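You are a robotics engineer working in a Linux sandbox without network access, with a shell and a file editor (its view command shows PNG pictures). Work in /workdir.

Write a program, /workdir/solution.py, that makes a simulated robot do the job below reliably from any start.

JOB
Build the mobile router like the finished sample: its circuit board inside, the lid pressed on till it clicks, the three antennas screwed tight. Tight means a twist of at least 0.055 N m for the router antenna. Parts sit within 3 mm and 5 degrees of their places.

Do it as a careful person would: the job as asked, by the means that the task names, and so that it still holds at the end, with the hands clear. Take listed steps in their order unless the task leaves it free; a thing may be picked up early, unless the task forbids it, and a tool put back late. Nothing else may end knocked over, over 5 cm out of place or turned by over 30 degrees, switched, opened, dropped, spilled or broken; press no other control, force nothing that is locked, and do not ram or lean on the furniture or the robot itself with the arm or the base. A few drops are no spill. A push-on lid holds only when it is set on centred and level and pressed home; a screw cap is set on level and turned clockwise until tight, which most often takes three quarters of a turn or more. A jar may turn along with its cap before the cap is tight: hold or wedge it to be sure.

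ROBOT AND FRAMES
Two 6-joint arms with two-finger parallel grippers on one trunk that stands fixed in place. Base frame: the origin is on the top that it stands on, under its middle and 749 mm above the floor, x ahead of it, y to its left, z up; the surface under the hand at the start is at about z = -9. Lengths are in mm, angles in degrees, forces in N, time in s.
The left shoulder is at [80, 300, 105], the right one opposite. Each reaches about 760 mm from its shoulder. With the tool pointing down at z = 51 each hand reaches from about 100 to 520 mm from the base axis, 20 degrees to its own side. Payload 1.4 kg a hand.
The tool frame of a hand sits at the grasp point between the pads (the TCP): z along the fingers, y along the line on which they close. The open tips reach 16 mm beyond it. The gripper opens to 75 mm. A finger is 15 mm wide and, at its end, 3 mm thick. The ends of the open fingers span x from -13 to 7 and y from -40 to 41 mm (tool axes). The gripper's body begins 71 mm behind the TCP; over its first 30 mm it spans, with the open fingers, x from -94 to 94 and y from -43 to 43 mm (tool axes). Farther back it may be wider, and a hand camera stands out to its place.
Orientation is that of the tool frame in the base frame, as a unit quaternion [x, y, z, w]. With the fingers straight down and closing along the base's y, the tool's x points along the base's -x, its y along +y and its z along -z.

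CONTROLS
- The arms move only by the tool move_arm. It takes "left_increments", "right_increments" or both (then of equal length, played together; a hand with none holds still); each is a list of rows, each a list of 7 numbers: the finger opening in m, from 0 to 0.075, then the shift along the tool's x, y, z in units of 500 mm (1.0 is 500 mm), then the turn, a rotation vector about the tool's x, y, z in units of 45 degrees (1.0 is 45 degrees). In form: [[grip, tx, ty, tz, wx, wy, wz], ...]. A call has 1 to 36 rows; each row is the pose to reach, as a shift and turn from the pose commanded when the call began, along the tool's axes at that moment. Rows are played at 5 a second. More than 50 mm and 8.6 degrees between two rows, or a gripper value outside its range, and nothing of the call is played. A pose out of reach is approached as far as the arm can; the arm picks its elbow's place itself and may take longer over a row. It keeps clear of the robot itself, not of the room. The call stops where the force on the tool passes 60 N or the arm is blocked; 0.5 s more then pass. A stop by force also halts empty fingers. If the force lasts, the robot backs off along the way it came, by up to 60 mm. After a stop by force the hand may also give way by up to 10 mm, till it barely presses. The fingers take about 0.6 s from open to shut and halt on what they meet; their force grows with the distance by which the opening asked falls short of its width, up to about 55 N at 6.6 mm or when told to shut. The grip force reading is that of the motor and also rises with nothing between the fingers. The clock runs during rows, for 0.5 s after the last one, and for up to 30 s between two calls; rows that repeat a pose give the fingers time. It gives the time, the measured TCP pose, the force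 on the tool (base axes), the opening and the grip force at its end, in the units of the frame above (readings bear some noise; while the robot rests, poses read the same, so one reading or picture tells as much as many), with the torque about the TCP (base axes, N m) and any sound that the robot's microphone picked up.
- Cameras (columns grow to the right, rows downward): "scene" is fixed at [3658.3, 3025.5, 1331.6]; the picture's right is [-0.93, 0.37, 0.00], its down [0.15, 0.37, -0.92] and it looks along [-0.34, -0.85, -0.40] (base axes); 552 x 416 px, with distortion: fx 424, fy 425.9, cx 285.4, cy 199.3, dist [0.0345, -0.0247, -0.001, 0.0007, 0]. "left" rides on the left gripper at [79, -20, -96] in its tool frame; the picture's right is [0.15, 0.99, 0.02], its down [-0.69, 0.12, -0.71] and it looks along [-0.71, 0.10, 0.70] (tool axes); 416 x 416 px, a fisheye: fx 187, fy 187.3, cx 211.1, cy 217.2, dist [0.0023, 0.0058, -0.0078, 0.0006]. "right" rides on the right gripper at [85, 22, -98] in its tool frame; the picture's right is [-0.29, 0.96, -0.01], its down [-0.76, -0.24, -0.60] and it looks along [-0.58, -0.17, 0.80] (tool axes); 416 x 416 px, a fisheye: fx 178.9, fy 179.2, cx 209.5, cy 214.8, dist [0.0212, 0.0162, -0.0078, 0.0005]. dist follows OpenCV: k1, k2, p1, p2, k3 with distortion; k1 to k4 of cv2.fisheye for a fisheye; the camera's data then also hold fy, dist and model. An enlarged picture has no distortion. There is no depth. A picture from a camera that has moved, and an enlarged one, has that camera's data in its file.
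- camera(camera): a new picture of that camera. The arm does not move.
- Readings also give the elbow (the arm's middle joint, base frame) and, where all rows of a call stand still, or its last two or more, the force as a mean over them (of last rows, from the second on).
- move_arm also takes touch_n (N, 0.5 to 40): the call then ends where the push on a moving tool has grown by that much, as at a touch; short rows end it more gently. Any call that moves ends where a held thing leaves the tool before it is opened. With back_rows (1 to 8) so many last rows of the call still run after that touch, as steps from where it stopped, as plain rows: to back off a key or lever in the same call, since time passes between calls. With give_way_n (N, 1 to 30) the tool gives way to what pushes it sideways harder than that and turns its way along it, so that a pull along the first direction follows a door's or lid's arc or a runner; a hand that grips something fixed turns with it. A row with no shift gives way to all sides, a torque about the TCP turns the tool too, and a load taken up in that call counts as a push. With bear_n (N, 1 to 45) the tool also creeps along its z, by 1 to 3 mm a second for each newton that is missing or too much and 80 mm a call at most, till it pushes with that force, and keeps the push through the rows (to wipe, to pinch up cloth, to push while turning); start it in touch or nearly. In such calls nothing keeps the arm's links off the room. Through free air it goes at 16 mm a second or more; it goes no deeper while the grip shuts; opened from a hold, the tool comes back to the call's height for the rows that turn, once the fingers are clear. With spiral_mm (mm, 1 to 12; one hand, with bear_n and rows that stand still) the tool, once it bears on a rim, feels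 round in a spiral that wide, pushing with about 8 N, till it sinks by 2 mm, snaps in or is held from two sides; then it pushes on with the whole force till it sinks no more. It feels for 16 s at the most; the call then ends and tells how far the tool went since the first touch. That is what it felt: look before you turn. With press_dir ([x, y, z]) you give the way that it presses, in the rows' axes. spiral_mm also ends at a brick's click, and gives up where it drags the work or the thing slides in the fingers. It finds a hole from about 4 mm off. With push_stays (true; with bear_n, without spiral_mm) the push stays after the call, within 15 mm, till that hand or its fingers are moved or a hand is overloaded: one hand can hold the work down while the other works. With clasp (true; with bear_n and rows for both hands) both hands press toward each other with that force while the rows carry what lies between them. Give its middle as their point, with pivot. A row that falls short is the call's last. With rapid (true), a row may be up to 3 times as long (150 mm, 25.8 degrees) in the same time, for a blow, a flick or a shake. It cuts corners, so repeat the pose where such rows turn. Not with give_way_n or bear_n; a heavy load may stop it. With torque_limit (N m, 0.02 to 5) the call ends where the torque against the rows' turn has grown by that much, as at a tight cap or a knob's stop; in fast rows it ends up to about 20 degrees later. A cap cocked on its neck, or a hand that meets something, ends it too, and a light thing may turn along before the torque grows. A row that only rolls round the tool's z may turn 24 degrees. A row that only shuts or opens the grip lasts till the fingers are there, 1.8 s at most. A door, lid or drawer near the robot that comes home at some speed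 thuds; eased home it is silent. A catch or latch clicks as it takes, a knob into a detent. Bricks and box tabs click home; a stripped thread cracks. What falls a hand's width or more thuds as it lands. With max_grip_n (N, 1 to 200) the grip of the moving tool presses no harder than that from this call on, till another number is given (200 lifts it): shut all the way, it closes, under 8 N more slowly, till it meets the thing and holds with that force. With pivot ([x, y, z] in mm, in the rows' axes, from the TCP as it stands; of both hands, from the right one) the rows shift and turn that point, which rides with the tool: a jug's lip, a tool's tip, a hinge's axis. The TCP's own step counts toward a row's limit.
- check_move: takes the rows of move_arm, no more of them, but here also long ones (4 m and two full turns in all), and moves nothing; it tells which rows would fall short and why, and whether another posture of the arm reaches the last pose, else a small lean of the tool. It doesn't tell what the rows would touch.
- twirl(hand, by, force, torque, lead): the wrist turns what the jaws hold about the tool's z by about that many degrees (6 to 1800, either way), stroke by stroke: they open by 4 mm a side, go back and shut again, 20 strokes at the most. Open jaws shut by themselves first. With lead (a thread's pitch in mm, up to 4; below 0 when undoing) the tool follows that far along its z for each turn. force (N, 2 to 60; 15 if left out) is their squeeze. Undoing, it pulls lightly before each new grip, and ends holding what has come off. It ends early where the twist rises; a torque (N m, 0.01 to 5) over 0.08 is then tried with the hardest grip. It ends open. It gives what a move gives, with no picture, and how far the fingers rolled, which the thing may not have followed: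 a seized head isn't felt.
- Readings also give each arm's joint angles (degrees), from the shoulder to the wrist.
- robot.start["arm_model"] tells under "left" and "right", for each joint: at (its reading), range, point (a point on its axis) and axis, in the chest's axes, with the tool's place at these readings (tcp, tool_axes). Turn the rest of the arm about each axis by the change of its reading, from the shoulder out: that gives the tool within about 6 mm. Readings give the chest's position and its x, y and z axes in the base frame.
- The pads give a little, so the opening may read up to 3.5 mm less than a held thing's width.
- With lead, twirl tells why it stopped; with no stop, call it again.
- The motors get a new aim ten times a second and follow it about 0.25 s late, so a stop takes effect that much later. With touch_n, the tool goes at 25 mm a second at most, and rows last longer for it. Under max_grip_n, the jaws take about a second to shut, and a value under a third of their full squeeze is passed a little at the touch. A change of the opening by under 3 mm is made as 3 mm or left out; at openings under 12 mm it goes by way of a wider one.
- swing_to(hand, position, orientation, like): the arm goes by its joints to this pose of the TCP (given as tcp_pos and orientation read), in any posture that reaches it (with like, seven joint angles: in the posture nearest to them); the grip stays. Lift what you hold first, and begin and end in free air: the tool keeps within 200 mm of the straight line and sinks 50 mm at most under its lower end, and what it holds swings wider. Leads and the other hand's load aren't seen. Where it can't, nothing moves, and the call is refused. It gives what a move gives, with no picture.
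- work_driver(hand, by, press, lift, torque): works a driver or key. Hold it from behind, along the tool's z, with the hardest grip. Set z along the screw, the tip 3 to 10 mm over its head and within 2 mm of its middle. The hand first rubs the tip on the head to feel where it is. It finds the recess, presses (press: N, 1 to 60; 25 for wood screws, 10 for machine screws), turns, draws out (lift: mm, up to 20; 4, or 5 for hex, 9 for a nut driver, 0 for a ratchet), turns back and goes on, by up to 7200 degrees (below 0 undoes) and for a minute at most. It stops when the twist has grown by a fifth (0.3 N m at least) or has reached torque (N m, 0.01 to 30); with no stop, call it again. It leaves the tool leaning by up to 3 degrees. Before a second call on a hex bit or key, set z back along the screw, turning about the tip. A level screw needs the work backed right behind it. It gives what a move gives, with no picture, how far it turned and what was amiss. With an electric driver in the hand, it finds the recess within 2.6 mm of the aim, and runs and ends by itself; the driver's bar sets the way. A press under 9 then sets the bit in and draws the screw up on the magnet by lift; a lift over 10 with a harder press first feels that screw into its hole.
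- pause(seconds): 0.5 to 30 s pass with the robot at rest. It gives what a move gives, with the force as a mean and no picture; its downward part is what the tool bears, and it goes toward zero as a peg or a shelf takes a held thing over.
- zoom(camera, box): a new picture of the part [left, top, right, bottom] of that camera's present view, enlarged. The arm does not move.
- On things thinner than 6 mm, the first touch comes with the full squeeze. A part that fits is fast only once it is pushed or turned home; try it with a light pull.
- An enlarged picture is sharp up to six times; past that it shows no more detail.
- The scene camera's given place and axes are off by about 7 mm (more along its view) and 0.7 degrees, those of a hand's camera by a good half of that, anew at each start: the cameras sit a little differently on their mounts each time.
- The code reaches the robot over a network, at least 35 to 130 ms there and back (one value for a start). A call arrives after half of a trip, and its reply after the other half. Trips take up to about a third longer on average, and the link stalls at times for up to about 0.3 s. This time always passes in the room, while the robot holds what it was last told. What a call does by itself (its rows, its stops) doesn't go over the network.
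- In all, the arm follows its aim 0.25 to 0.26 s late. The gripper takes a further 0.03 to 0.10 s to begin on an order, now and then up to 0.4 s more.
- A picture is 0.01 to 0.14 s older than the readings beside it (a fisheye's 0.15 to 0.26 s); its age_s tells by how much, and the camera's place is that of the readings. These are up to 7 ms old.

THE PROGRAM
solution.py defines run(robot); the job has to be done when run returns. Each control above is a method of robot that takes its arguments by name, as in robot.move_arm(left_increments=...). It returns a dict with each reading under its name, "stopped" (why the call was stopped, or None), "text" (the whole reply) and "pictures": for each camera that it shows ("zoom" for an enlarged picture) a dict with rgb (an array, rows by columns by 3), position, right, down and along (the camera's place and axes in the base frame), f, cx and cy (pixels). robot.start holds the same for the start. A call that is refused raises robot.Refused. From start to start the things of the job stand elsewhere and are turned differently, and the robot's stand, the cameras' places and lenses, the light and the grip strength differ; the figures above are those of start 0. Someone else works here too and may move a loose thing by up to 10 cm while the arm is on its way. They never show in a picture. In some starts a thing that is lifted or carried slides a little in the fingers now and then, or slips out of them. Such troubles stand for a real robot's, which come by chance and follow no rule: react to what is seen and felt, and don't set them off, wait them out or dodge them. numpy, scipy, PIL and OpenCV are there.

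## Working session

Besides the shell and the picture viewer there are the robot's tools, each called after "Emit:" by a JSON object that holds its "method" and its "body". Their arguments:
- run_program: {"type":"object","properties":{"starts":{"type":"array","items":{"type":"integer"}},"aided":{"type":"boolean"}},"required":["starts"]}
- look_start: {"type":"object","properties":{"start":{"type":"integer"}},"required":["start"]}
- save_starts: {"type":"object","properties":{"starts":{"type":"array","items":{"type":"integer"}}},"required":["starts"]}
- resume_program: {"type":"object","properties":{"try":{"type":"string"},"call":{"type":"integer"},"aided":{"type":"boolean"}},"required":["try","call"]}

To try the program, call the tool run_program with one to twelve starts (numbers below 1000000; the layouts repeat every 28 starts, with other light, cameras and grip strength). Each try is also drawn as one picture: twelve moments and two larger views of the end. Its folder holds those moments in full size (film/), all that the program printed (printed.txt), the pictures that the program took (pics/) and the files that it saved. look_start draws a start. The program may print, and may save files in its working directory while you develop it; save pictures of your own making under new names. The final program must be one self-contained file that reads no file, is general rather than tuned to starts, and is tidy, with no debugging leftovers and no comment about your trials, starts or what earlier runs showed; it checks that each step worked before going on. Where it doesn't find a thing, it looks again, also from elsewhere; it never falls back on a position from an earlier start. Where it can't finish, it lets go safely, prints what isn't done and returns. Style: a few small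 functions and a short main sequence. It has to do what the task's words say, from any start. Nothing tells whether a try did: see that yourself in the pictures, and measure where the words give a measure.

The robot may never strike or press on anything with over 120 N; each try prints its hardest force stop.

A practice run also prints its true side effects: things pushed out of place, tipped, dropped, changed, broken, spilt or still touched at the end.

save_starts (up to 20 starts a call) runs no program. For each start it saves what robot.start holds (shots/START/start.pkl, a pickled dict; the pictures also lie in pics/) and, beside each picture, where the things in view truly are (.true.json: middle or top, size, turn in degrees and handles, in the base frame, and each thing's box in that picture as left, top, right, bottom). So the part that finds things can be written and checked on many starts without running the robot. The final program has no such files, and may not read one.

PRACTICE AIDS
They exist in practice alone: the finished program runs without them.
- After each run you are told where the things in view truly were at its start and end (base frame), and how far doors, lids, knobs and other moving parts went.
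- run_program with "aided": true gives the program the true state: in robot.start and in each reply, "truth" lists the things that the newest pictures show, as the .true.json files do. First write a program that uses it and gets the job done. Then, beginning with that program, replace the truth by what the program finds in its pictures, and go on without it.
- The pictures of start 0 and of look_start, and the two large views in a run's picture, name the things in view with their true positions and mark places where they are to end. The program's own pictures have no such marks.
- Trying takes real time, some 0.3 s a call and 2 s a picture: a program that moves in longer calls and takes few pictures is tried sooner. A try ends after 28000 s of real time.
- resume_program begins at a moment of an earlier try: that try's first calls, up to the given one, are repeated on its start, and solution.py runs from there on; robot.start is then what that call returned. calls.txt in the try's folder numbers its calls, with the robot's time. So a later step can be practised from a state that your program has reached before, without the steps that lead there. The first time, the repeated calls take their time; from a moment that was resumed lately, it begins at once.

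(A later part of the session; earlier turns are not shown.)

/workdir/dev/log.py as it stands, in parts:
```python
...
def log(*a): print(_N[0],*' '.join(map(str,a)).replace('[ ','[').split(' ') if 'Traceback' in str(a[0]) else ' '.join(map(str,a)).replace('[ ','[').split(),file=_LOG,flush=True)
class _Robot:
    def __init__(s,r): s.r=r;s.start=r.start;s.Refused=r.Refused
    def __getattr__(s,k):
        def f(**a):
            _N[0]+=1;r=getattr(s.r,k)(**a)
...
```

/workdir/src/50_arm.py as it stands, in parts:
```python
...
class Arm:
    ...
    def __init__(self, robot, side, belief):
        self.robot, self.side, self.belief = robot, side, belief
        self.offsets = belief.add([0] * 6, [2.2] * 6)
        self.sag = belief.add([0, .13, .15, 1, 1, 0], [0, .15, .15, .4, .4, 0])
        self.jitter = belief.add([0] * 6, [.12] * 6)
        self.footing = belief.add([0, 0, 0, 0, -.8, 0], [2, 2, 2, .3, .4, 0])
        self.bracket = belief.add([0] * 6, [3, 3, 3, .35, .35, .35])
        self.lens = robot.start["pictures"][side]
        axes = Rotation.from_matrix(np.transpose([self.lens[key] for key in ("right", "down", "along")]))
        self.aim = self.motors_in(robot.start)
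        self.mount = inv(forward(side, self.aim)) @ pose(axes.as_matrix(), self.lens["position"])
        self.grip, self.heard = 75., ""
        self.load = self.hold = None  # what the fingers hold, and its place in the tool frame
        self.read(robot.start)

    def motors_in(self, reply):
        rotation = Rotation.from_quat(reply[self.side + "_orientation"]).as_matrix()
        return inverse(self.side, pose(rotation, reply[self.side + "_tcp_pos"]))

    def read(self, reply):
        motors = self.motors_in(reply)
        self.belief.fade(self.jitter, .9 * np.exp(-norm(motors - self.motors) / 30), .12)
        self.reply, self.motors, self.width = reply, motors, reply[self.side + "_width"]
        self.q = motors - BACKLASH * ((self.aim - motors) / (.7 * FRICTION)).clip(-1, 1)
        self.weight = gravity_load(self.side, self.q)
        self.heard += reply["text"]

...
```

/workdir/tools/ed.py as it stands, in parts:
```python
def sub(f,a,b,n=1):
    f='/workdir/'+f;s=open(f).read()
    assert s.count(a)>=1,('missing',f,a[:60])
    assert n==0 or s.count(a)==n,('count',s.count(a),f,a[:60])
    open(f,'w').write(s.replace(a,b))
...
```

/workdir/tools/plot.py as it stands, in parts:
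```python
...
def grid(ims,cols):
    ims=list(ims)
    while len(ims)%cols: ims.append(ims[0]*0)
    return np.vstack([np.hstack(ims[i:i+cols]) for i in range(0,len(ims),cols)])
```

```bash
cd /workdir && cat src/70_moving.py src/80_handling.py src/90_job.py
```

```text
# ---------------------------------------------------------------- keeping clear of things

HAND = joined([box(0, 0, 188, 90, -101, -71, LIGHT, gap=12), box(0, 0, 150, 44, -72, -71, LIGHT, gap=14),
               box(80, 0, 44, 80, -125, -85, LIGHT, gap=20), box(-44, 0, 70, 70, -240, -120, LIGHT, gap=30)])
FIXTURES = joined([rod(0, 0, [(50, -10), (50, 45)], LIGHT), rod(0, 0, [(25, 45), (25, 700)], LIGHT, gap=999),
                   box(620, 0, 200, 560, -10, 400, LIGHT, gap=999)]  # the camera's pole and the sign
                  + [box(60, y, 72, 200, -10, 20, LIGHT) + box(60, y, 90, 90, 20, 150, LIGHT) for y in (-300, 300)])


def distance(points, hulls):
    return min((points @ planes[:, :3].T + planes[:, 3]).max(1).min() for planes in hulls)


def obstacles(bench, *left_out):
    carried = [arm.load for arm in bench.arms]
    things = [thing for thing in bench.things if thing.found and thing not in (*left_out, *carried)]
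    return FIXTURES.hulls + [planes for thing in things for planes in thing.bulk().moved(thing.place()).hulls]


@functools.cache
def hand_points(opening):
    return np.r_[HAND.edges[:, 0], fingers(opening).edges[::6, 0]]


def raised(arm, q, height):
    """These joint angles with the tool lifted to a height, leaning outward where the wrist has to."""
    tool = forward(arm.side, q)
    return inverse(arm.side, shift(z=max(0, height - tool[2, 3])) @ tool).clip(JOINT_MIN, JOINT_MAX)


def travel(bench, arm, goal):
    """Goes to these joint angles by the lowest route that keeps the hand and its load clear."""
    hulls, points = obstacles(bench), hand_points(round(arm.width))
    if arm.load:
        points = np.r_[points, apply(arm.hold @ bench.belief.sized(), arm.load.shape.edges[::4, 0])]
    goal, routes = np.clip(goal, JOINT_MIN, JOINT_MAX), []
    for height, tucked in itertools.product(range(0, 290, 28), (False, True)):
        over = [raised(arm, q, height) for q in (arm.q, (arm.q + goal) / 2, goal)]
        if tucked:
            over[1] = raised(arm, np.r_[over[1][0], -15, 140, 55, over[1][4:]], height)
        steps = arm.between(over[0], over[1], .8) + arm.between(over[1], over[2], .8)
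        gaps = [distance(apply(arm.tool_at(q), points), hulls) for q in (arm.q, goal, *steps)]
        routes.append((min(gaps[2:]), over))
        if min(gaps[2:]) > np.clip(min(gaps[:2]) - 1, 10, 22):
            break
    over = max(routes, key=lambda route: route[0])[1]
    rise, fall = ([raised(arm, q, z) for z in np.arange(*(forward(arm.side, at)[2, 3] for at in (q, top)), 25)[1:]]
                  for q, top in ((arm.q, over[0]), (goal, over[2])))
    path = [arm.q, *rise, *over, *fall[::-1], goal]
    arm.follow([q for last, q in zip(path, path[1:]) if abs(q - last).max() > .01] or [goal])


def park(bench, arm):
    travel(bench, arm, mirrored(arm, (-25, -25, 118, 84, 0, 0)))


def visit(bench, arm, tool):
    """Brings a hand to a pose, or as near as it reaches, with the other arm out of the way."""
    for other in bench.arms:
        if other is not arm and mirrored(other, other.q)[0] > -20:
            park(bench, other)
    travel(bench, arm, arm.joints_for(tool))


def align(arm, goal, point, tolerance, watch=lambda: None):
    """Nudges the hand until a point of the tool is within tolerance sideways; goal() gives the tool's pose."""
    for attempt in range(16):
        watch()
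        wanted, reached = goal() @ point, arm.tool() @ point
        off, turned = (reached - wanted)[:3, 3], twist(reached @ inv(wanted))[3:]
        if max(norm(off[:2]), norm(turned * [.35, .35, 1])) < tolerance * (1 + attempt / 12) and abs(off[2]) < 1.6:
            return
        arm.nudge(goal(), point)


# ---------------------------------------------------------------- searching

VIEWS = [(0, 0, 72, 84, 0, 0), (30, -8, 90, 84, 0, 0), (62, -8, 90, 84, 0, -25), (65, -25, 110, 84, 0, 0),
         (15, -25, 110, 84, 0, 0)]
MORE_VIEWS = [(-20, -5, 82, 84, 0, 0), (5, 10, 55, 80, 0, 0), (25, 5, 65, 84, 0, -60), (45, 10, 55, 84, 0, 0),
              (50, 0, 75, 84, 0, 70), (55, -8, 90, 84, 0, -80), (40, -30, 110, 84, 0, 0)]


def survey(bench):
    """Calibrates both cameras and arms, and finds the things on the way."""
    for arm in bench.arms:
        arm.follow([raised(arm, arm.q, 180), np.r_[arm.q[0], -8, 90, 84, 0, 0]])
    for arm in bench.arms:
        arm.follow([mirrored(arm, (-5, -25, 118, 84, 0, 0))])
        bench.calibrate_camera(arm)
    for arm in bench.arms:
        for view in VIEWS:
            arm.follow([mirrored(arm, view)])
            bench.scan(arm)
        park(bench, arm)


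def find(bench, *things):
    """Looks for whichever of these things is lost, from one viewpoint after another."""
    for thing in things:
        last_seen = thing.place()[:3, 3]
        views = [(arm, mirrored(arm, view)) for view in VIEWS + MORE_VIEWS for arm in bench.arms]
        views.sort(key=lambda view: norm(view[0].tool_at(view[1])[:2, 3] - last_seen[:2]))
        for arm, view in views * 2:
            if thing.found:
                break
            visit(bench, arm, arm.tool_at(view))
            bench.scan(arm)
        if not thing.found:
            raise Trouble(f"the {thing.name} is nowhere to be seen")


def see(bench, arm, thing):
    if not (bench.look(arm, thing) or bench.look(arm, thing, widely=True)):
        thing.found = False
        raise Trouble(f"the {thing.name} is not where it was")


# ---------------------------------------------------------------- grasping and carrying

TIPS = shift(z=16)
Grip = namedtuple("Grip", "grasps opening width force")  # grasps: poses of the finger tips on a part, with their merit
Plan = namedtuple("Plan", "ease arm grasp")


def grasps_at(points, yaws, leans=(0, 12, -12, 25, -25)):
    return [(shift(*point) @ turn("z", yaw) @ DOWN @ turn("y", lean), 1 - abs(lean) / 80 - index / 20)
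            for index, point in enumerate(points) for yaw in yaws for lean in leans]


BOARD_GRIP = Grip(grasps_at([(0, -8, 5.5)], (90, -90)), 42, 28, 35)
LID_GRIP = Grip(grasps_at([(0, 0, 4), (-18, 0, 4), (18, 0, 4)], (0, 180)), 75, 58, 25)
SHELL_GRIP = Grip(grasps_at([(0, 0, 2.5), (-18, 0, 2.5), (18, 0, 2.5)], (0, 180)), 75, 58, 25)


def tool_for(place, grasp):
    return rigid(place @ grasp) @ inv(TIPS)


def ease(arm, tool, rise, opening, hulls):
    """How well a hand can work at a pose and up to rise above it: 1 is amply, below 0 not at all."""
    slack = min(arm.slack(tool), arm.slack(shift(z=rise) @ tool)) / 5
    return slack if slack < 0 else min(1, slack, (distance(apply(tool, hand_points(opening)), hulls) - 2) / 12)


def pick_plans(bench, thing, grip):
    hulls = obstacles(bench, thing)
    plans = [Plan(merit * ease(arm, tool_for(thing.place(), grasp), 15, grip.opening, hulls), arm, grasp)
             for arm in bench.arms for grasp, merit in grip.grasps]
    plans = sorted((plan for plan in plans if plan.ease > 0), key=lambda plan: -plan.ease)
    if not plans:
        raise Trouble(f"no hand can get at the {thing.name}")
    return plans


def carry_plan(plans, place, rise, opening, hulls):
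    """The one of these ways to pick a part that also serves best to put it at a place."""
    best = Plan(-1, None, None)
    for limit, arm, grasp in plans:
        if limit > best.ease:
            plan = Plan(min(limit, ease(arm, tool_for(place, grasp), rise, opening, hulls)), arm, grasp)
            best = max(best, plan, key=lambda option: option.ease)
    return best


def take(bench, arm, thing, grasp, grip, clear):
    """Closes the hand on a thing; clear is how far above the grasp the fingers are free of it."""
    def goal(height):
        return lambda: shift(z=height) @ tool_for(thing.place(), grasp)
    arm.grip = grip.opening
    visit(bench, arm, goal(clear + 25)())
    see(bench, arm, thing)
    for height, tolerance in ((clear, 2), (0, 1)):
        arm.glide(goal(height)())
        align(arm, goal(height), TIPS, tolerance, lambda: see(bench, arm, thing))
    arm.relax()
    arm.set_grip(0, grip.force)
    if abs(arm.width - grip.width * bench.belief.x[bench.belief.scale]) > 4:
        raise Trouble(f"the fingers missed the {thing.name}")


def pick(bench, plan, thing, grip):
    arm = plan.arm
    take(bench, arm, thing, plan.grasp, grip, thing.face[2] + 14)
    arm.load, arm.hold, thing.found = thing, rigid(inv(arm.tool()) @ thing.place()), False
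    arm.glide(shift(z=14) @ arm.tool())
    check_hold(bench, arm)


def check_hold(bench, arm):
    """Measures how the load sits in the fingers, where it may have slid."""
    for spans in ((4, 4, 0, 3, 3, 2), (12, 12, 8, 9, 9, 6)):
        place = arm.tool() @ arm.hold @ bench.belief.sized()
        place, score = bench.measure(arm, arm.load.shape, place, spans, arm.load)
        if score > .68:
            arm.hold = rigid(inv(arm.tool()) @ place)
            return
    raise Trouble(f"the {arm.load.name} sits askew in the fingers")


def let_go(arm, opening, rise):
    arm.relax()
    arm.set_grip(opening)
    arm.load = None
    arm.glide(shift(z=rise) @ arm.tool())


def set_down(bench, arm, place):
    """Puts the load on the table."""
    thing = arm.load
    visit(bench, arm, shift(z=14) @ rigid(place) @ inv(arm.hold))
    check_hold(bench, arm)
    arm.glide(shift(z=-1) @ rigid(place) @ inv(arm.hold), .2)
    thing.assume(arm.tool() @ arm.hold, 3)
    thing.found = True
    let_go(arm, min(75, arm.width + 16), 50)
    see(bench, arm, thing)


def free_places(bench, thing):
    """Places on the table with room for a thing, the nearest first."""
    x, y, yaw = bench.belief.x[thing.state]
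    table, hulls = bench.belief.x[bench.belief.table], obstacles(bench, thing)
    footprint = box(0, 0, *thing.face[:2], 3, 4, LIGHT, gap=12).edges[:, 0]
    grid = np.array(list(itertools.product(range(160, 401, 24), range(-360, 400, 24), range(-180, 180, 30))))
    for ahead, left, turned in grid[np.argsort(norm((grid - (x, y, 0)) * (1, 1, .6), axis=1))]:
        place = flat(ahead, left, table, yaw + turned) @ bench.belief.sized()
        if distance(apply(place, footprint), hulls) > 22:
            yield place


def best_move(bench, plans, suits):
    """The nearest free place for the router that suits well, else the best one, and how to carry it there."""
    hulls, best = obstacles(bench, bench.router), (0, None, None)
    for count, place in enumerate(free_places(bench, bench.router)):
        worth = suits(place)
        if worth > best[0]:
            plan = carry_plan(plans, place, 15, SHELL_GRIP.opening, hulls)
            best = max(best, (min(worth, 2 * plan.ease / plans[0].ease), place, plan), key=lambda move: move[0])
        if best[0] > .95 - count / 4000:
            break
    return best


def bring_router(bench, suits):
    """Moves the router, if need be, to where suits(place) says that the next step can be done with ease."""
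    router = bench.router

    def shared(place):
        hulls = obstacles(bench, router)
        return min(max(ease(arm, tool_for(place, grasp), 15, SHELL_GRIP.opening, hulls)
                       for grasp, merit in SHELL_GRIP.grasps if merit == 1) for arm in bench.arms)
    for _ in range(3):
        present = suits(router.place())
        if present > .5:
            return
        plans = pick_plans(bench, router, SHELL_GRIP)
        worth, place, plan = best_move(bench, plans, suits)
        if worth < .5 and len({plan.arm for plan in plans}) < 2:
            worth, place, plan = best_move(bench, plans, shared)
        if place is None or worth < present + .15:
            return
        pick(bench, plan, router, SHELL_GRIP)
        set_down(bench, plan.arm, place)


# ---------------------------------------------------------------- the board and the lid

def over(arm, tool, point, height):
    """The pose, so high above this one, from which a dip of the shoulder brings a point of the tool home."""
    out = (tool @ point)[:3, 3] - SHOULDER[arm.side]
    return shift(*unit(out[:2]) * height * -out[2] / (norm(out[:2]) - 20), height) @ tool


def lower_onto_studs(bench, arm, seat):
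    """Threads the held part onto the router's studs, down to its seat."""
    router = bench.router

    def tool_at(height):
        return rigid(router.place() @ shift(z=height)) @ inv(arm.hold)
    entry = STUD_TOP - (16 if arm.load is bench.lid else 0)
    visit(bench, arm, tool_at(STUD_TOP + 20) @ shift(x=-25))
    see(bench, arm, router)
    for _ in range(4):
        arm.glide(tool_at(STUD_TOP + 10))
        check_hold(bench, arm)
        holes = arm.hold @ shift(0, 14, STUD_TOP - entry)
        align(arm, lambda: tool_at(STUD_TOP + 10), holes, 2.5, lambda: bench.look(arm, router))
        arm.glide(over(arm, tool_at(entry), holes, 4.5), .2)
        align(arm, lambda: over(arm, tool_at(entry), holes, 3.5), holes, .5, lambda: bench.look(arm, router))
        arm.dip(10)
        if arm.tool()[2, 3] < tool_at(entry - 3.5)[2, 3]:
            arm.glide(tool_at(seat - 2), .15)
            if arm.tool()[2, 3] < tool_at(seat + 3)[2, 3]:
                return
    raise Trouble(f"the {arm.load.name} does not go onto the studs")


def put_on(bench, part, grip, seat):
    """Picks a part up and lays it on the router; gives the arm that did it."""
    router = bench.router

    def planner():
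        plans, hulls = pick_plans(bench, part, grip), obstacles(bench, router, part)
        plans = [plan._replace(ease=plan.ease / plans[0].ease) for plan in plans]
        return lambda place: carry_plan(plans, place @ shift(z=seat), 45, grip.opening, hulls)
    find(bench, part, router)
    plan_for = planner()
    bring_router(bench, lambda place: plan_for(place).ease)
    plan = planner()(router.place())
    if plan.ease < 0:
        raise Trouble(f"no hand can bring the {part.name} to the shell")
    pick(bench, plan, part, grip)
    lower_onto_studs(bench, plan.arm, seat)
    let_go(plan.arm, grip.opening, 50)
    return plan.arm
```

```bash
cd /workdir && cat dev/e12.py dev/log.py tools/ed.py tools/show.py tools/mont.py
```

```text
def state(A,tag,goal): log(tag,'err',twist(inv(goal)@A.tool()).round(1),'F',A.reply[A.side+'_force'],'T',A.reply[A.side+'_ft_torque'],'lag',(A.aim-A.q).round(1),'w',A.width,A.reply[A.side+'_finger_force'])
def run(robot):
    b=Bench(robot);survey(b);R=b.router
    A=put_on(b,b.board,BOARD_GRIP,BOARD_SEAT);b.things.remove(b.board);b.belief.loosen(R.state,2)
    b.look(A,R);b.measure(A,BOARD,R.place()@shift(z=BOARD_SEAT),(2,2,2,1,1,1),R);R.shape=R.shape+BOARD.moved(shift(z=BOARD_SEAT))
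    A=put_on(b,b.lid,LID_GRIP,LID_SEAT);b.things.remove(b.lid);b.belief.loosen(R.state,2)
    b.measure(A,LID,R.place()@shift(z=10),(2,2,2,1,1,1),R);truth('router lid')
    R.shape=box(0,0,124,58,0,10,GREY)+PINS+LID.moved(shift(z=10));R.face=(124,58,24,LIGHT);b.look(A,R)
    A.set_grip(0);g=max([shift(0,-4,28)@turn('z',a)@DOWN for a in(0,180)],key=lambda g:A.slack(tool_for(R.place(),g)))
    G=tool_for(R.place(),g);visit(b,A,shift(z=25)@G);b.look(A,R);G=tool_for(R.place(),g);A.glide(shift(z=-2)@G,.2);q=A.q.copy();state(A,'touch',G)
    for F in (10,20,30,40,48):
        A.ramp(A.bearing(q,F,TIPS),3);state(A,f'press {F}',G)
    A.ramp(q,5);A.glide(shift(z=40)@G);b.measure(A,LID,R.place()@shift(z=10),(2,2,2,1,1,1),R);truth('router lid')
    d=lambda P:max(norm(apply(P,(x,y,0))[:2]-SHOULDER['left'][:2]) for x,y in STUDS)
    H=obstacles(b,R);bring_router(b,lambda P:min((335-d(P))/20,(d(P)-240)/20,(distance(apply(P,[(0,14,10)]),H)-60)/30))
    for A in b.arms: park(b,A)


# ---- development logging
import pickle,time as _time
np.set_printoptions(linewidth=200,suppress=True,precision=2)
_LOG=open('log.txt','w');_FITS=[];_N=[0];_PICS={};_TRUTH={};_OBS=[];_MOV=[]
_play0=Arm.play
def _play(s,aims,**k):
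    q,a=s.q.copy(),s.aim.copy();r=_play0(s,aims,**k);_MOV.append(dict(n=_N[0],side=s.side,q0=q,a0=a,aims=np.array(aims),q=s.q.copy()));return r
Arm.play=_play
def log(*a): print(_N[0],*' '.join(map(str,a)).replace('[ ','[').split(' ') if 'Traceback' in str(a[0]) else ' '.join(map(str,a)).replace('[ ','[').split(),file=_LOG,flush=True)
class _Robot:
    def __init__(s,r): s.r=r;s.start=r.start;s.Refused=r.Refused
    def __getattr__(s,k):
        def f(**a):
            _N[0]+=1;r=getattr(s.r,k)(**a)
            for p in r.get('pictures',{}).values(): p['n']=_N[0];_PICS[_N[0]]=p
            if r.get('truth'):
                for t in r['truth']: _TRUTH[t['name']]=[u for u in r['truth'] if u['name']==t['name']]
            x=[l for l in r['text'].split('\n') if l and not l.startswith(('left_','right_','chest','time','head pan','left joints','right joints'))]
            if x and k not in('zoom','camera'): log(k,r.get('time'),x)
            return r
        return f
_fit0=fit;_LAST=[None]
def fit(picture,shape,at,doubt,blockers=(),*a,**k):
    r=_fit0(picture,shape,at,doubt,blockers,*a,**k);_LAST[0]=r
    if picture.get('model')!='fisheye':
        o=Outline(picture,shape,r.pose,blockers)
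        if len(o.edges)>1:
            d,w=o.offsets(2);_FITS.append((picture['n'],o.pixels.astype('f4'),(abs(d)<1.2)&(w>.3),r.score,r.pose,at))
    return r
_look0=Bench.look
def _look(s,arm,thing,*a,**k):
    before=s.belief.x[thing.state].copy();ok=_look0(s,arm,thing,*a,**k);r=_LAST[0];x=s.belief.x
    _OBS.append(dict(n=_N[0],side=arm.side,q=arm.q.copy(),motors=arm.motors.copy(),aim=arm.aim.copy(),thing=thing.name,fit=tuple(r),ok=ok,mount=arm.mount,bracket=x[arm.bracket].copy(),load=bool(arm.load)))
    log('look',arm.side[0],thing.name,ok,f'{r.score:.2f}/{r.points:.0f}',x[thing.state].round().astype(int),'d',(x[thing.state]-before).round(1));return ok
Bench.look=_look
_up0=Belief.update
def _up(s,predict,found,*a,**k):
    e=twist(inv(found.pose)@predict(s.x));ok=_up0(s,predict,found,*a,**k)
    if not ok: log('  surprise',e)
    return ok
Belief.update=_up
_me0=Bench.measure
def _me(s,arm,shape,place,*a,**k):
    r=_me0(s,arm,shape,place,*a,**k);log(f'measure {r[1]:.2f}',twist(inv(place)@r[0]).round(1));return r
Bench.measure=_me
def _wrap(name,info=lambda *a,**k:''):
    f=globals()[name]
    def g(*a,**k):
        log('>>',name,info(*a,**k))
        try: return f(*a,**k)
        except Trouble as e:
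            if not hasattr(e,'told'): log('TROUBLE',e);e.told=1
            raise
    globals()[name]=g
_names=lambda *a,**k:[getattr(x,'name',getattr(x,'side',None)) for x in a if isinstance(x,(Thing,Arm))]
for _n in ('put_on','pick','set_down','lower_onto_studs','press_lid','pull_antenna','set_antenna','tighten','recover','stand_up','turn_over'):
    if _n in globals(): _wrap(_n,_names)
_al0=align
def align(arm,goal,point,tol,*a):
    n=_N[0];_al0(arm,goal,point,tol,*a);log('aligned',tol,'calls',_N[0]-n,twist(inv(goal()@point)@arm.tool()@point).round(1))
_dip0=Arm.dip
def _dip(s,d):
    T=s.tool();_dip0(s,d);log('dip',d,(s.tool()-T)[:3,3].round(1),s.reply[s.side+'_force'])
Arm.dip=_dip
def truth(name):
    for t in _TRUTH.get(name,[]): log('  TRUTH',name,t['centre'],t['yaw'],t['tilt'],t['foot_top_z'])
_run0=run
def run(robot):
    t=_time.process_time()
    try: _run0(_Robot(robot))
    except Exception as e:
        import traceback;log(traceback.format_exc());print('CRASH',repr(e)[:200])
    finally:
        log('cpu',_time.process_time()-t);pickle.dump(dict(obs=_OBS,mov=_MOV,truth=_TRUTH,fits=_FITS,pics={n:{k:v for k,v in p.items() if k!='rgb'} for n,p in _PICS.items()}),open('log.pkl','wb'))
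def sub(f,a,b,n=1):
    f='/workdir/'+f;s=open(f).read()
    assert s.count(a)>=1,('missing',f,a[:60])
    assert n==0 or s.count(a)==n,('count',s.count(a),f,a[:60])
    open(f,'w').write(s.replace(a,b))
def cut(f,a,b,new):
    """replace from the start of a up to (not including) b"""
    f='/workdir/'+f;s=open(f).read();i=s.index(a);j=s.index(b,i+len(a)) if b else len(s)
    open(f,'w').write(s[:i]+new+s[j:])
import os
if os.path.exists('/workdir/v/t.jpg'): os.remove('/workdir/v/t.jpg')
import sys,glob,pickle,cv2,numpy as np
sys.path.insert(0,'/workdir/tools');from plot import grid
# show.py rundir cols scale calls... (call numbers or a-b; suffix r = raw)
run=glob.glob('/workdir/runs/'+sys.argv[1])[0];cols,k=int(sys.argv[2]),float(sys.argv[3]);L=pickle.load(open(run+'/log.pkl','rb'));ims=[]
fl=sorted(glob.glob(run+'/pics/*.png'),key=lambda f:int(f.split('/')[-1].split('_')[0]));files=dict(zip(sorted(L['pics'])[::-1],fl[::-1]));off=0
for a in sys.argv[4:]:
    raw=a.endswith('r');r=[int(x) for x in a.rstrip('r').split('-')]
    for n in range(r[0],r[-1]+1):
        if n not in L['pics']: continue
        im=cv2.resize(cv2.imread(files[n+off]),None,fx=k,fy=k,interpolation=cv2.INTER_CUBIC if k>1 else cv2.INTER_AREA);F=[f for f in L['fits'] if f[0]==n]
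        if len(F)>3: F=[max(F,key=lambda f:f[3])]
        for f in F*(not raw):
            for p,g in zip(f[1],f[2]): cv2.circle(im,tuple(np.round(((p+.5)*k-.5)*8).astype(int)),6,(255,0,255) if g else (255,255,0),-1,cv2.LINE_AA,3)
        cv2.putText(im,f'{n} '+' '.join('%.2f'%f[3] for f in F),(3,14),0,.5,(0,255,255),1);ims.append(im)
cv2.imwrite('/workdir/v/t.jpg',grid(ims,cols),[cv2.IMWRITE_JPEG_QUALITY,92])
import sys,cv2,numpy as np,os
# mont.py out cols scale files...
out,cols,sc=sys.argv[1],int(sys.argv[2]),float(sys.argv[3]);ims=[]
for f in sys.argv[4:]:
    im=cv2.imread(f);im=cv2.resize(im,(int(416*sc),int(416*sc)),interpolation=cv2.INTER_AREA if sc<1 else cv2.INTER_CUBIC)
    cv2.putText(im,os.path.basename(f)[:-4],(3,14),0,0.45,(0,255,255),1);ims.append(im)
while len(ims)%cols: ims.append(ims[0]*0)
cv2.imwrite(out,np.vstack([np.hstack(ims[i:i+cols]) for i in range(0,len(ims),cols)]),[cv2.IMWRITE_JPEG_QUALITY,92])
```

```bash
cd /workdir && python3 - <<'E'
exec(open('tools/ed.py').read())
sub('src/50_arm.py','self.aim = self.motors_in(robot.start)','self.aim = self.motors = self.motors_in(robot.start)')
E
cat src/*.py dev/e12.py dev/log.py > solution.py; ls runs | tail -8; ls start0/pics
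```

```text
018_start22
018_start23
018_start27
018_start5
019_start11
019_start16
019_start22
019_start23
000_left.json
000_left.png
000_right.json
000_right.png
000_scene.json
000_scene.png
```

Emit:
{"method": "run_program", "body": {"starts": [16], "aided": true}}

```text
start 16: the program ran to its end; ended at 307 s after 282 calls; force stops 0; side effects: none; picture: runs/020_start16/film.png
truly, at the start (base frame, mm): router bottom shell middle [194.0, -105.0, 15.0], turned 107.0 degrees; router circuit board middle [382.0, -285.0, 4.0], turned -85.0 degrees; router lid middle [373.0, -23.0, 5.0], turned -114.0 degrees; router antenna middle [142.0, 175.0, 40.0], turned 134.0 degrees; router antenna middle [167.0, 138.0, 40.0], turned 34.0 degrees; router antenna middle [191.0, 102.0, 40.0], turned 61.0 degrees; antenna holder middle [167.0, 138.0, 8.0], turned -56.0 degrees
truly, at the end (base frame, mm): router bottom shell middle [293.0, 182.0, 15.0], turned 107.0 degrees; router circuit board middle [292.0, 182.0, 10.0], turned 107.0 degrees; router lid middle [293.0, 182.0, 17.0], turned 107.0 degrees; router antenna middle [142.0, 175.0, 40.0], turned 134.0 degrees; router antenna middle [167.0, 138.0, 40.0], turned 34.0 degrees; router antenna middle [191.0, 102.0, 40.0], turned 61.0 degrees; antenna holder middle [167.0, 138.0, 8.0], turned -56.0 degrees
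```

```bash
cd /workdir && awk '$1>52' runs/020_start16/log.txt | cut -c1-220
```

```text
53 look l shell True 0.81/277 [195 -99 109] d [-0.1 0.2 -0. ]
55 look l shell True 0.83/282 [195 -98 109] d [-0. 0.1 0. ]
55 aligned 2 calls 3 [-1.2 -0.6 -1.4 -0.7 -0.2 0.1]
57 look l shell True 0.79/271 [195 -98 109] d [-0.1 0.2 0. ]
59 look l shell True 0.82/280 [195 -98 109] d [0. -0. -0.]
61 look l shell True 0.78/266 [195 -98 109] d [-0. 0. -0.]
61 aligned 1 calls 5 [0.1 0.3 -0.5 -0.7 -0. 0. ]
65 measure 0.76 [-0.1 -0.4 0. -0. 0.1 0.2]
65 >> set_down ['left']
67 measure 0.46 [1.7 -0.1 -0. -0.2 -2.4 -0.4]
68 measure 0.76 [-0.3 -0.1 -4.5 -0.6 0.9 0. ]
73 look l shell True 0.83/284 [183 -97 79] d [0.2 -0.3 0. ]
73 >> pick ['board']
77 look r board True 0.92/205 [391 -270 -82] d [-0. -0.1 0. ]
79 look r board True 0.92/189 [391 -270 -82] d [-0.1 -0. -0.1]
79 aligned 2 calls 1 [0.7 -0.3 -1.1 -0. 0.1 -0.3]
81 look r board True 0.90/168 [391 -270 -82] d [0. 0.1 0. ]
81 aligned 1 calls 1 [0.5 -0.1 -1.3 0. 0.1 -0.1]
85 measure 0.90 [-1. -0.1 -0. 0. 0.1 0.3]
85 >> lower_onto_studs ['right']
88 look r shell True 0.73/230 [183 -97 79] d [-0.1 0.1 -0.1]
90 measure 0.41 [-2.6 -4. 0. 0.6 3.5 2. ]
91 measure 0.90 [0. -0.7 -7.5 -2.8 -0.1 -0. ]
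92 look r shell True 0.93/108 [183 -97 79] d [-0. 0. -0.1]
94 look r shell True 0.92/108 [183 -97 79] d [-0.1 -0.1 -0. ]
96 look r shell True 0.93/113 [183 -97 79] d [0.1 -0. -0. ]
96 aligned 2.5 calls 5 [0.6 1. -1.2 -2.1 -1.4 0.1]
98 look r shell True 0.88/104 [183 -97 79] d [-0.1 0. 0. ]
100 look r shell True 0.87/101 [183 -97 79] d [0. -0. 0.]
102 look r shell True 0.90/108 [183 -97 79] d [-0.1 -0. 0. ]
102 aligned 0.5 calls 5 [-0.2 0.2 0.1 0.3 0.4 0.2]
103 dip 10 [-0.7 -0.8 -8.5] [0.1, -1.5, 1.3]
108 look r shell True 0.84/272 [182 -99 79] d [-0.5 -1.8 0.4]
109 measure 0.88 [1. -0.8 -0.6 0.7 -0.2 -0.3]
109 >> put_on ['lid']
109 >> pick ['lid']
114 look l lid True 1.00/238 [369 -9 -112] d [0.4 -0.3 -0. ]
116 look l lid True 1.00/237 [369 -9 -112] d [-0.1 -0. 0. ]
118 look l lid True 1.00/236 [369 -9 -112] d [-0.2 -0. 0. ]
120 look l lid True 1.00/237 [369 -9 -112] d [-0. 0.1 0. ]
120 aligned 2 calls 5 [0.4 -0.1 1.5 -0.2 0.7 -0.2]
122 look l lid True 0.98/233 [369 -9 -112] d [-0. 0. -0.]
124 look l lid True 0.97/230 [369 -9 -112] d [-0.1 -0. 0. ]
124 aligned 1 calls 3 [-0.4 -0.2 0.6 0. 0.2 -0. ]
128 measure 0.93 [-0.7 0.8 0.5 0.1 0. 0.1]
128 >> lower_onto_studs ['left']
131 look l shell True 0.74/119 [182 -100 79] d [-0. -1.2 -0.1]
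133 measure 0.95 [-0. 0.2 0.1 0.2 0. -0. ]
134 look l shell True 0.62/30 [182 -100 79] d [-0. 0.1 0. ]
136 look l shell False 0.53/34 [182 -100 79] d [0. 0. 0.]
138 look l shell True 0.57/25 [182 -100 79] d [-0. 0. 0.]
140 look l shell True 0.64/31 [182 -100 79] d [-0. 0. 0.]
140 aligned 2.5 calls 7 [-0.1 -0.6 -1.4 -0. -0.6 -0.1]
142 look l shell False 0.88/22 [182 -100 79] d [0. 0. 0.]
144 look l shell False 0.88/22 [182 -100 79] d [0. 0. 0.]
146 look l shell False 0.55/24 [182 -100 79] d [0. 0. 0.]
148 look l shell False 0.53/25 [182 -100 79] d [0. 0. 0.]
150 look l shell False 0.54/26 [182 -100 79] d [0. 0. 0.]
152 look l shell False 0.54/26 [182 -100 79] d [0. 0. 0.]
154 look l shell True 0.56/27 [182 -100 79] d [0. 0.2 0.1]
156 look l shell False 0.92/24 [182 -100 79] d [0. 0. 0.]
158 look l shell False 0.89/23 [182 -100 79] d [0. 0. 0.]
158 aligned 0.5 calls 17 [0.2 -0.1 0.6 -0.4 -0.1 0.2]
159 dip 10 [-1. 0.4 -4.9] [0.0, 0.8, 1.5]
161 measure 0.97 [-0. -0. -0.1 -0. -0. 0. ]
162 look l shell True 0.57/25 [182 -100 79] d [0.1 -0.1 -0. ]
164 look l shell True 0.59/26 [182 -100 79] d [-0.1 -0. -0. ]
166 look l shell False 0.49/31 [182 -100 79] d [0. 0. 0.]
166 aligned 2.5 calls 5 [-0.3 0.4 -0.4 0.1 -0. -0. ]
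168 look l shell True 0.93/25 [182 -100 79] d [-0.1 -0.1 0. ]
170 look l shell False 0.54/24 [182 -100 79] d [0. 0. 0.]
170 aligned 0.5 calls 3 [-0. -0.2 -0.9 0. -0. -0.2]
171 dip 10 [-1.1 0.3 -4. ] [0.2, 1.6, 1.9]
173 measure 0.96 [0. -0. 0. -0. 0. 0.]
174 look l shell True 0.57/25 [182 -100 79] d [0.1 -0. -0. ]
176 look l shell True 0.62/30 [182 -100 79] d [0. 0.2 0. ]
178 look l shell False 0.48/32 [182 -100 79] d [0. 0. 0.]
178 aligned 2.5 calls 5 [-1.2 -0.3 0.6 -0.1 0.7 -0. ]
180 look l shell True 0.57/25 [182 -100 79] d [-0.2 -0.2 -0. ]
182 look l shell False 0.89/24 [182 -100 79] d [0. 0. 0.]
184 look l shell True 0.58/26 [182 -100 79] d [0. -0. -0.]
186 look l shell False 0.50/31 [182 -100 79] d [0. 0. 0.]
188 look l shell True 0.56/27 [182 -100 79] d [-0. 0. -0.]
190 look l shell False 0.89/24 [182 -100 79] d [0. 0. 0.]
190 aligned 0.5 calls 11 [0.2 0.6 -0.5 0. -0. 0. ]
191 dip 10 [-0.3 0.3 -5.7] [-0.2, 2.2, 0.4]
193 measure 0.97 [0. 0. 0. 0. -0. 0.]
194 look l shell True 0.59/26 [182 -100 79] d [0.1 -0. -0. ]
196 look l shell False 0.44/27 [182 -100 79] d [0. 0. 0.]
196 aligned 2.5 calls 3 [-0.1 0.1 0.6 0. 0.4 0.1]
198 look l shell False 0.47/29 [182 -100 79] d [0. 0. 0.]
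200 look l shell True 0.57/25 [182 -100 79] d [-0.1 -0. 0. ]
202 look l shell False 0.85/23 [182 -100 79] d [0. 0. 0.]
204 look l shell True 0.95/26 [182 -100 79] d [0. -0. -0.]
206 look l shell True 0.93/25 [182 -100 79] d [0. 0.1 0. ]
208 look l shell False 0.91/23 [182 -100 79] d [0. 0. 0.]
210 look l shell False 0.88/22 [182 -100 79] d [0. 0. 0.]
212 look l shell False 0.89/24 [182 -100 79] d [0. 0. 0.]
212 aligned 0.5 calls 15 [0.3 0.4 -1.1 0.3 -0.3 0. ]
213 dip 10 [-0.3 1.4 -7. ] [-0.3, 2.4, -1.0]
218 measure 1.00 [2.5 1. 1.8 -0.2 -0.3 -0. ]
218 TRUTH router lid [180.0, -104.0, 18.0] 77.0 0 [9.0, 27.0]
219 look l shell True 0.85/258 [182 -99 79] d [-0.5 1.6 -0. ]
222 look l shell True 0.82/216 [182 -99 79] d [0.1 0.1 -0. ]
223 touch err [1.9 -2.7 -1.6 0.1 0.5 0.2] F [0.6, -4.6, 4.6] T [0.06, 0.02, -0.02] lag [0.4 0.2 1. -1.7 0.2 -0.1] w 0.0 38.9
224 press 10 err [1.2 -4.4 -0.8 0.3 0.5 0.3] F [0.4, -2.6, 9.7] T [-0.01, 0.03, 0.0] lag [0.2 2.6 1.5 -1.2 1. -0.1] w 0.0 38.5
225 press 20 err [1.4 -4.8 1. 0.6 0.5 0.3] F [0.7, -2.2, 18.9] T [0.08, -0.01, -0.07] lag [0.1 5.4 2.7 -2. 1.7 -0.2] w 0.0 38.6
226 press 30 err [2.2 -5.7 3.2 0.9 0.9 0.4] F [0.0, 1.2, 25.4] T [0.07, -0.04, -0.01] lag [0.2 8.1 4.2 -3.3 2.7 -0.4] w 0.0 38.8
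227 move_arm 248.2 ['heard: snap']
227 press 40 err [3. -6.7 9.8 1.5 1.5 0.4] F [0.0, -1.3, 32.7] T [0.09, -0.05, 0.05] lag [0.2 10.1 5.6 -4.3 3.5 -0.5] w 0.0 38.5
228 press 48 err [2.5 -8.3 11. 1.6 1.6 0.5] F [0.3, 0.7, 38.8] T [0.15, 0.01, -0.02] lag [0.4 12.3 6.8 -5. 4.3 -0.5] w 0.0 38.1
231 measure 1.00 [0.5 0.6 0.6 -0.3 -0.2 -0.1]
231 TRUTH router lid [180.0, -104.0, 17.0] 77.0 0 [8.0, 25.0]
231 >> pick ['shell']
233 look l shell True 0.85/260 [182 -99 79] d [-0.1 -0.1 -0. ]
235 look l shell True 0.85/258 [181 -99 79] d [-0.1 0. 0. ]
237 look l shell True 0.84/257 [181 -99 79] d [-0.1 0. -0. ]
237 aligned 2 calls 3 [-0.3 0.7 -0.2 -0. -0.3 -0.3]
239 look l shell True 0.84/257 [181 -99 79] d [-0.1 0.1 -0. ]
241 look l shell True 0.84/257 [181 -98 79] d [-0.1 0.1 0. ]
243 look l shell True 0.83/252 [181 -98 79] d [0.2 0.1 0. ]
245 look l shell True 0.83/252 [181 -98 79] d [-0. 0. -0.]
247 look l shell True 0.83/252 [181 -98 79] d [-0. -0.1 -0. ]
249 look l shell True 0.83/254 [181 -98 79] d [-0.1 -0. -0. ]
249 aligned 1 calls 11 [-1.2 0. -1.1 0.2 -0.3 -0.3]
253 measure 0.82 [0.3 -0.7 -0. 0.1 0.2 0.1]
253 >> set_down ['left']
255 measure 0.81 [-0. -0. -0. -0.1 0.4 0. ]
260 look l shell True 0.83/254 [301 121 80] d [0.3 0.9 0.1]
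260 >> pick ['shell']
262 look l shell True 0.84/257 [301 121 80] d [-0. -0.2 -0. ]
264 look l shell True 0.84/257 [301 121 79] d [-0.1 -0.1 -0.1]
264 aligned 2 calls 1 [0.2 -0.1 -0.4 0.2 -0.3 -0.2]
266 look l shell True 0.84/257 [301 121 79] d [0.1 0.1 -0. ]
268 look l shell True 0.84/255 [301 121 79] d [-0.1 -0. -0. ]
268 aligned 1 calls 3 [-0.6 0.6 -0.4 -0.2 -0.3 -0.1]
272 measure 0.84 [-0.2 -0.1 0.4 -0.1 -0.1 0. ]
272 >> set_down ['left']
274 measure 0.79 [0. 0. 0. 0.1 -0. 0. ]
279 look l shell True 0.84/256 [279 192 110] d [-0.2 0.4 0.1]
282 cpu 16.262229914
```

View /workdir/runs/020_start16/film.png

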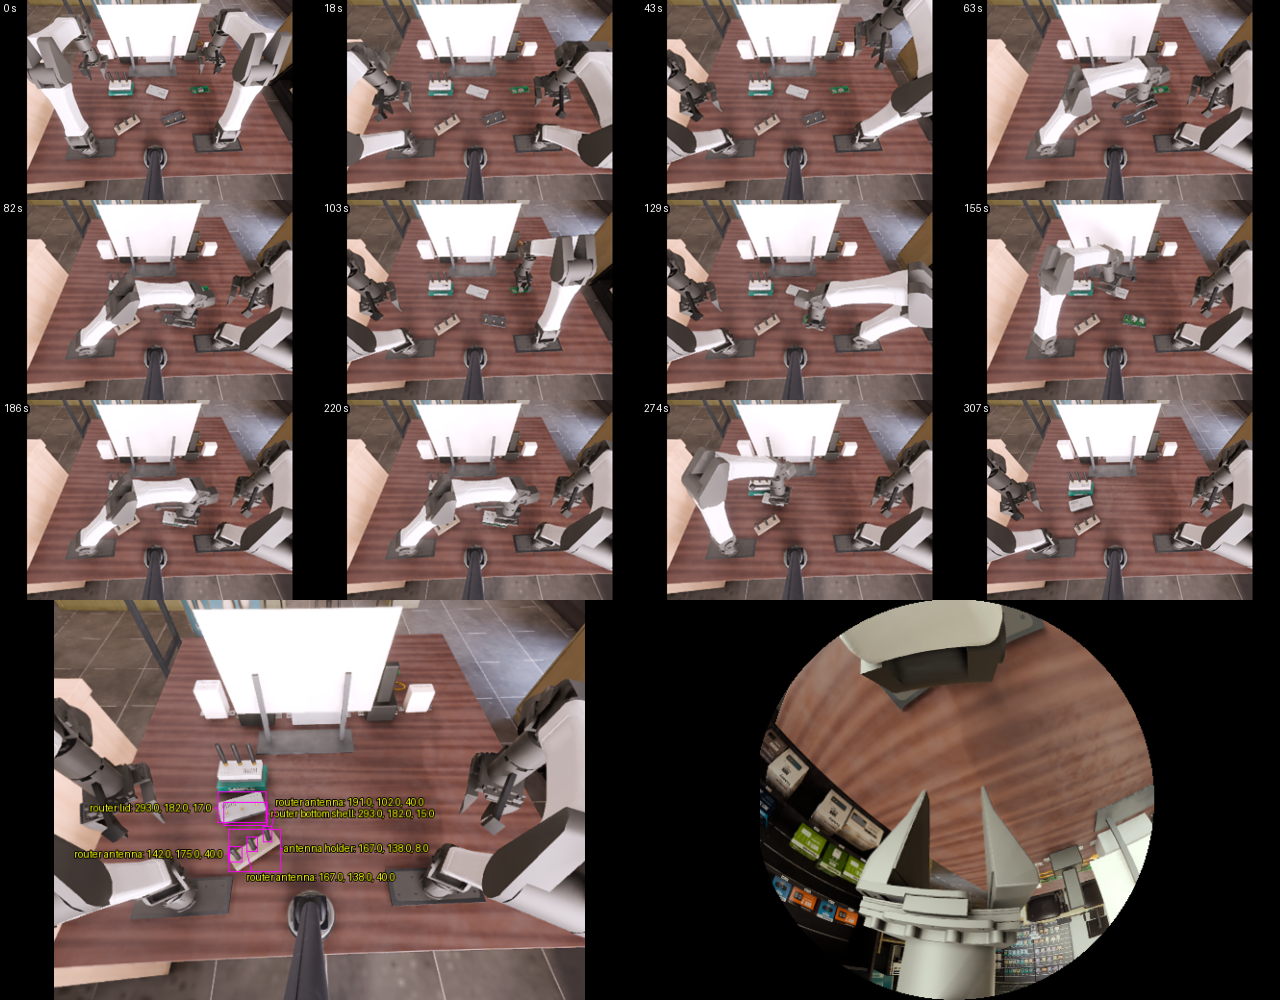

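```bash
cd /workdir && python3 tools/show.py 020_start16 3 1.1 91 102 131 133 158 156r 212 218 231
```

```text
(no output)
```

View /workdir/v/t.jpg

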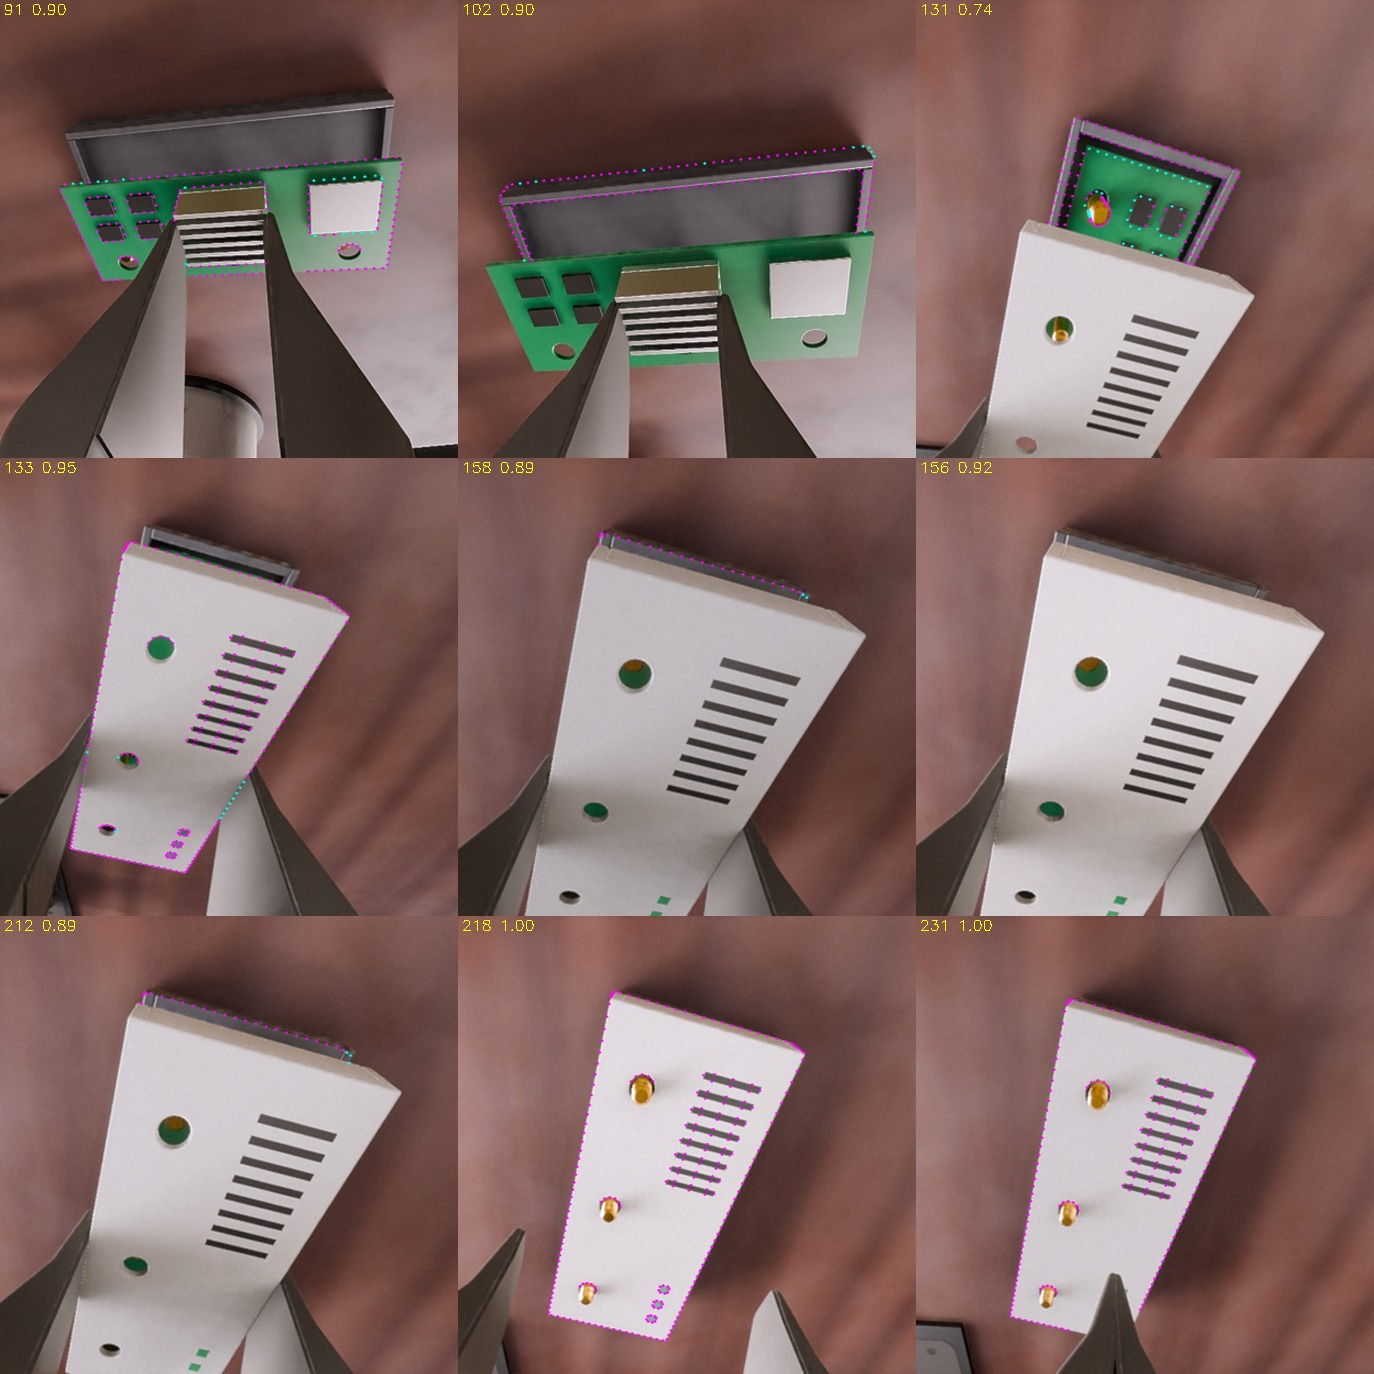

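```bash
cd /workdir && cat > tools/crop.py <<'E'
import sys,glob,pickle,cv2,numpy as np,os
sys.path.insert(0,'/workdir/tools');from plot import grid
# crop.py rundir cols size gamma call:x:y:w ...
run=glob.glob('/workdir/runs/'+sys.argv[1])[0];cols,S,g=int(sys.argv[2]),int(sys.argv[3]),float(sys.argv[4]);L=pickle.load(open(run+'/log.pkl','rb'));ims=[]
fl=sorted(glob.glob(run+'/pics/*.png'),key=lambda f:int(f.split('/')[-1].split('_')[0]));files=dict(zip(sorted(L['pics'])[::-1],fl[::-1]))
for a in sys.argv[5:]:
    raw=a.endswith('r');n,x,y,w=map(int,a.rstrip('r').split(':'));k=S/w
    im=cv2.resize(cv2.imread(files[n])[y:y+w,x:x+w],(S,S),interpolation=cv2.INTER_CUBIC);im=(255*(im/255)**g).astype('u1')
    F=[f for f in L['fits'] if f[0]==n]
    for f in F[-1:]*(not raw):
        for p,ok in zip(f[1],f[2]): cv2.circle(im,tuple(np.round(((p-(x,y)+.5)*k-.5)*8).astype(int)),9,(255,0,255) if ok else (255,255,0),-1,cv2.LINE_AA,3)
    cv2.putText(im,a,(3,14),0,.5,(0,255,255),1);ims.append(im)
cv2.imwrite('/workdir/v/t.jpg',grid(ims,cols),[cv2.IMWRITE_JPEG_QUALITY,92])
E
python3 tools/crop.py 020_start16 3 450 .7 156:105:50:70r 156:270:90:70r 102:20:150:90r 102:310:110:90r 131:110:90:100r 61:0:0:416r
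```

```text
(no output)
```

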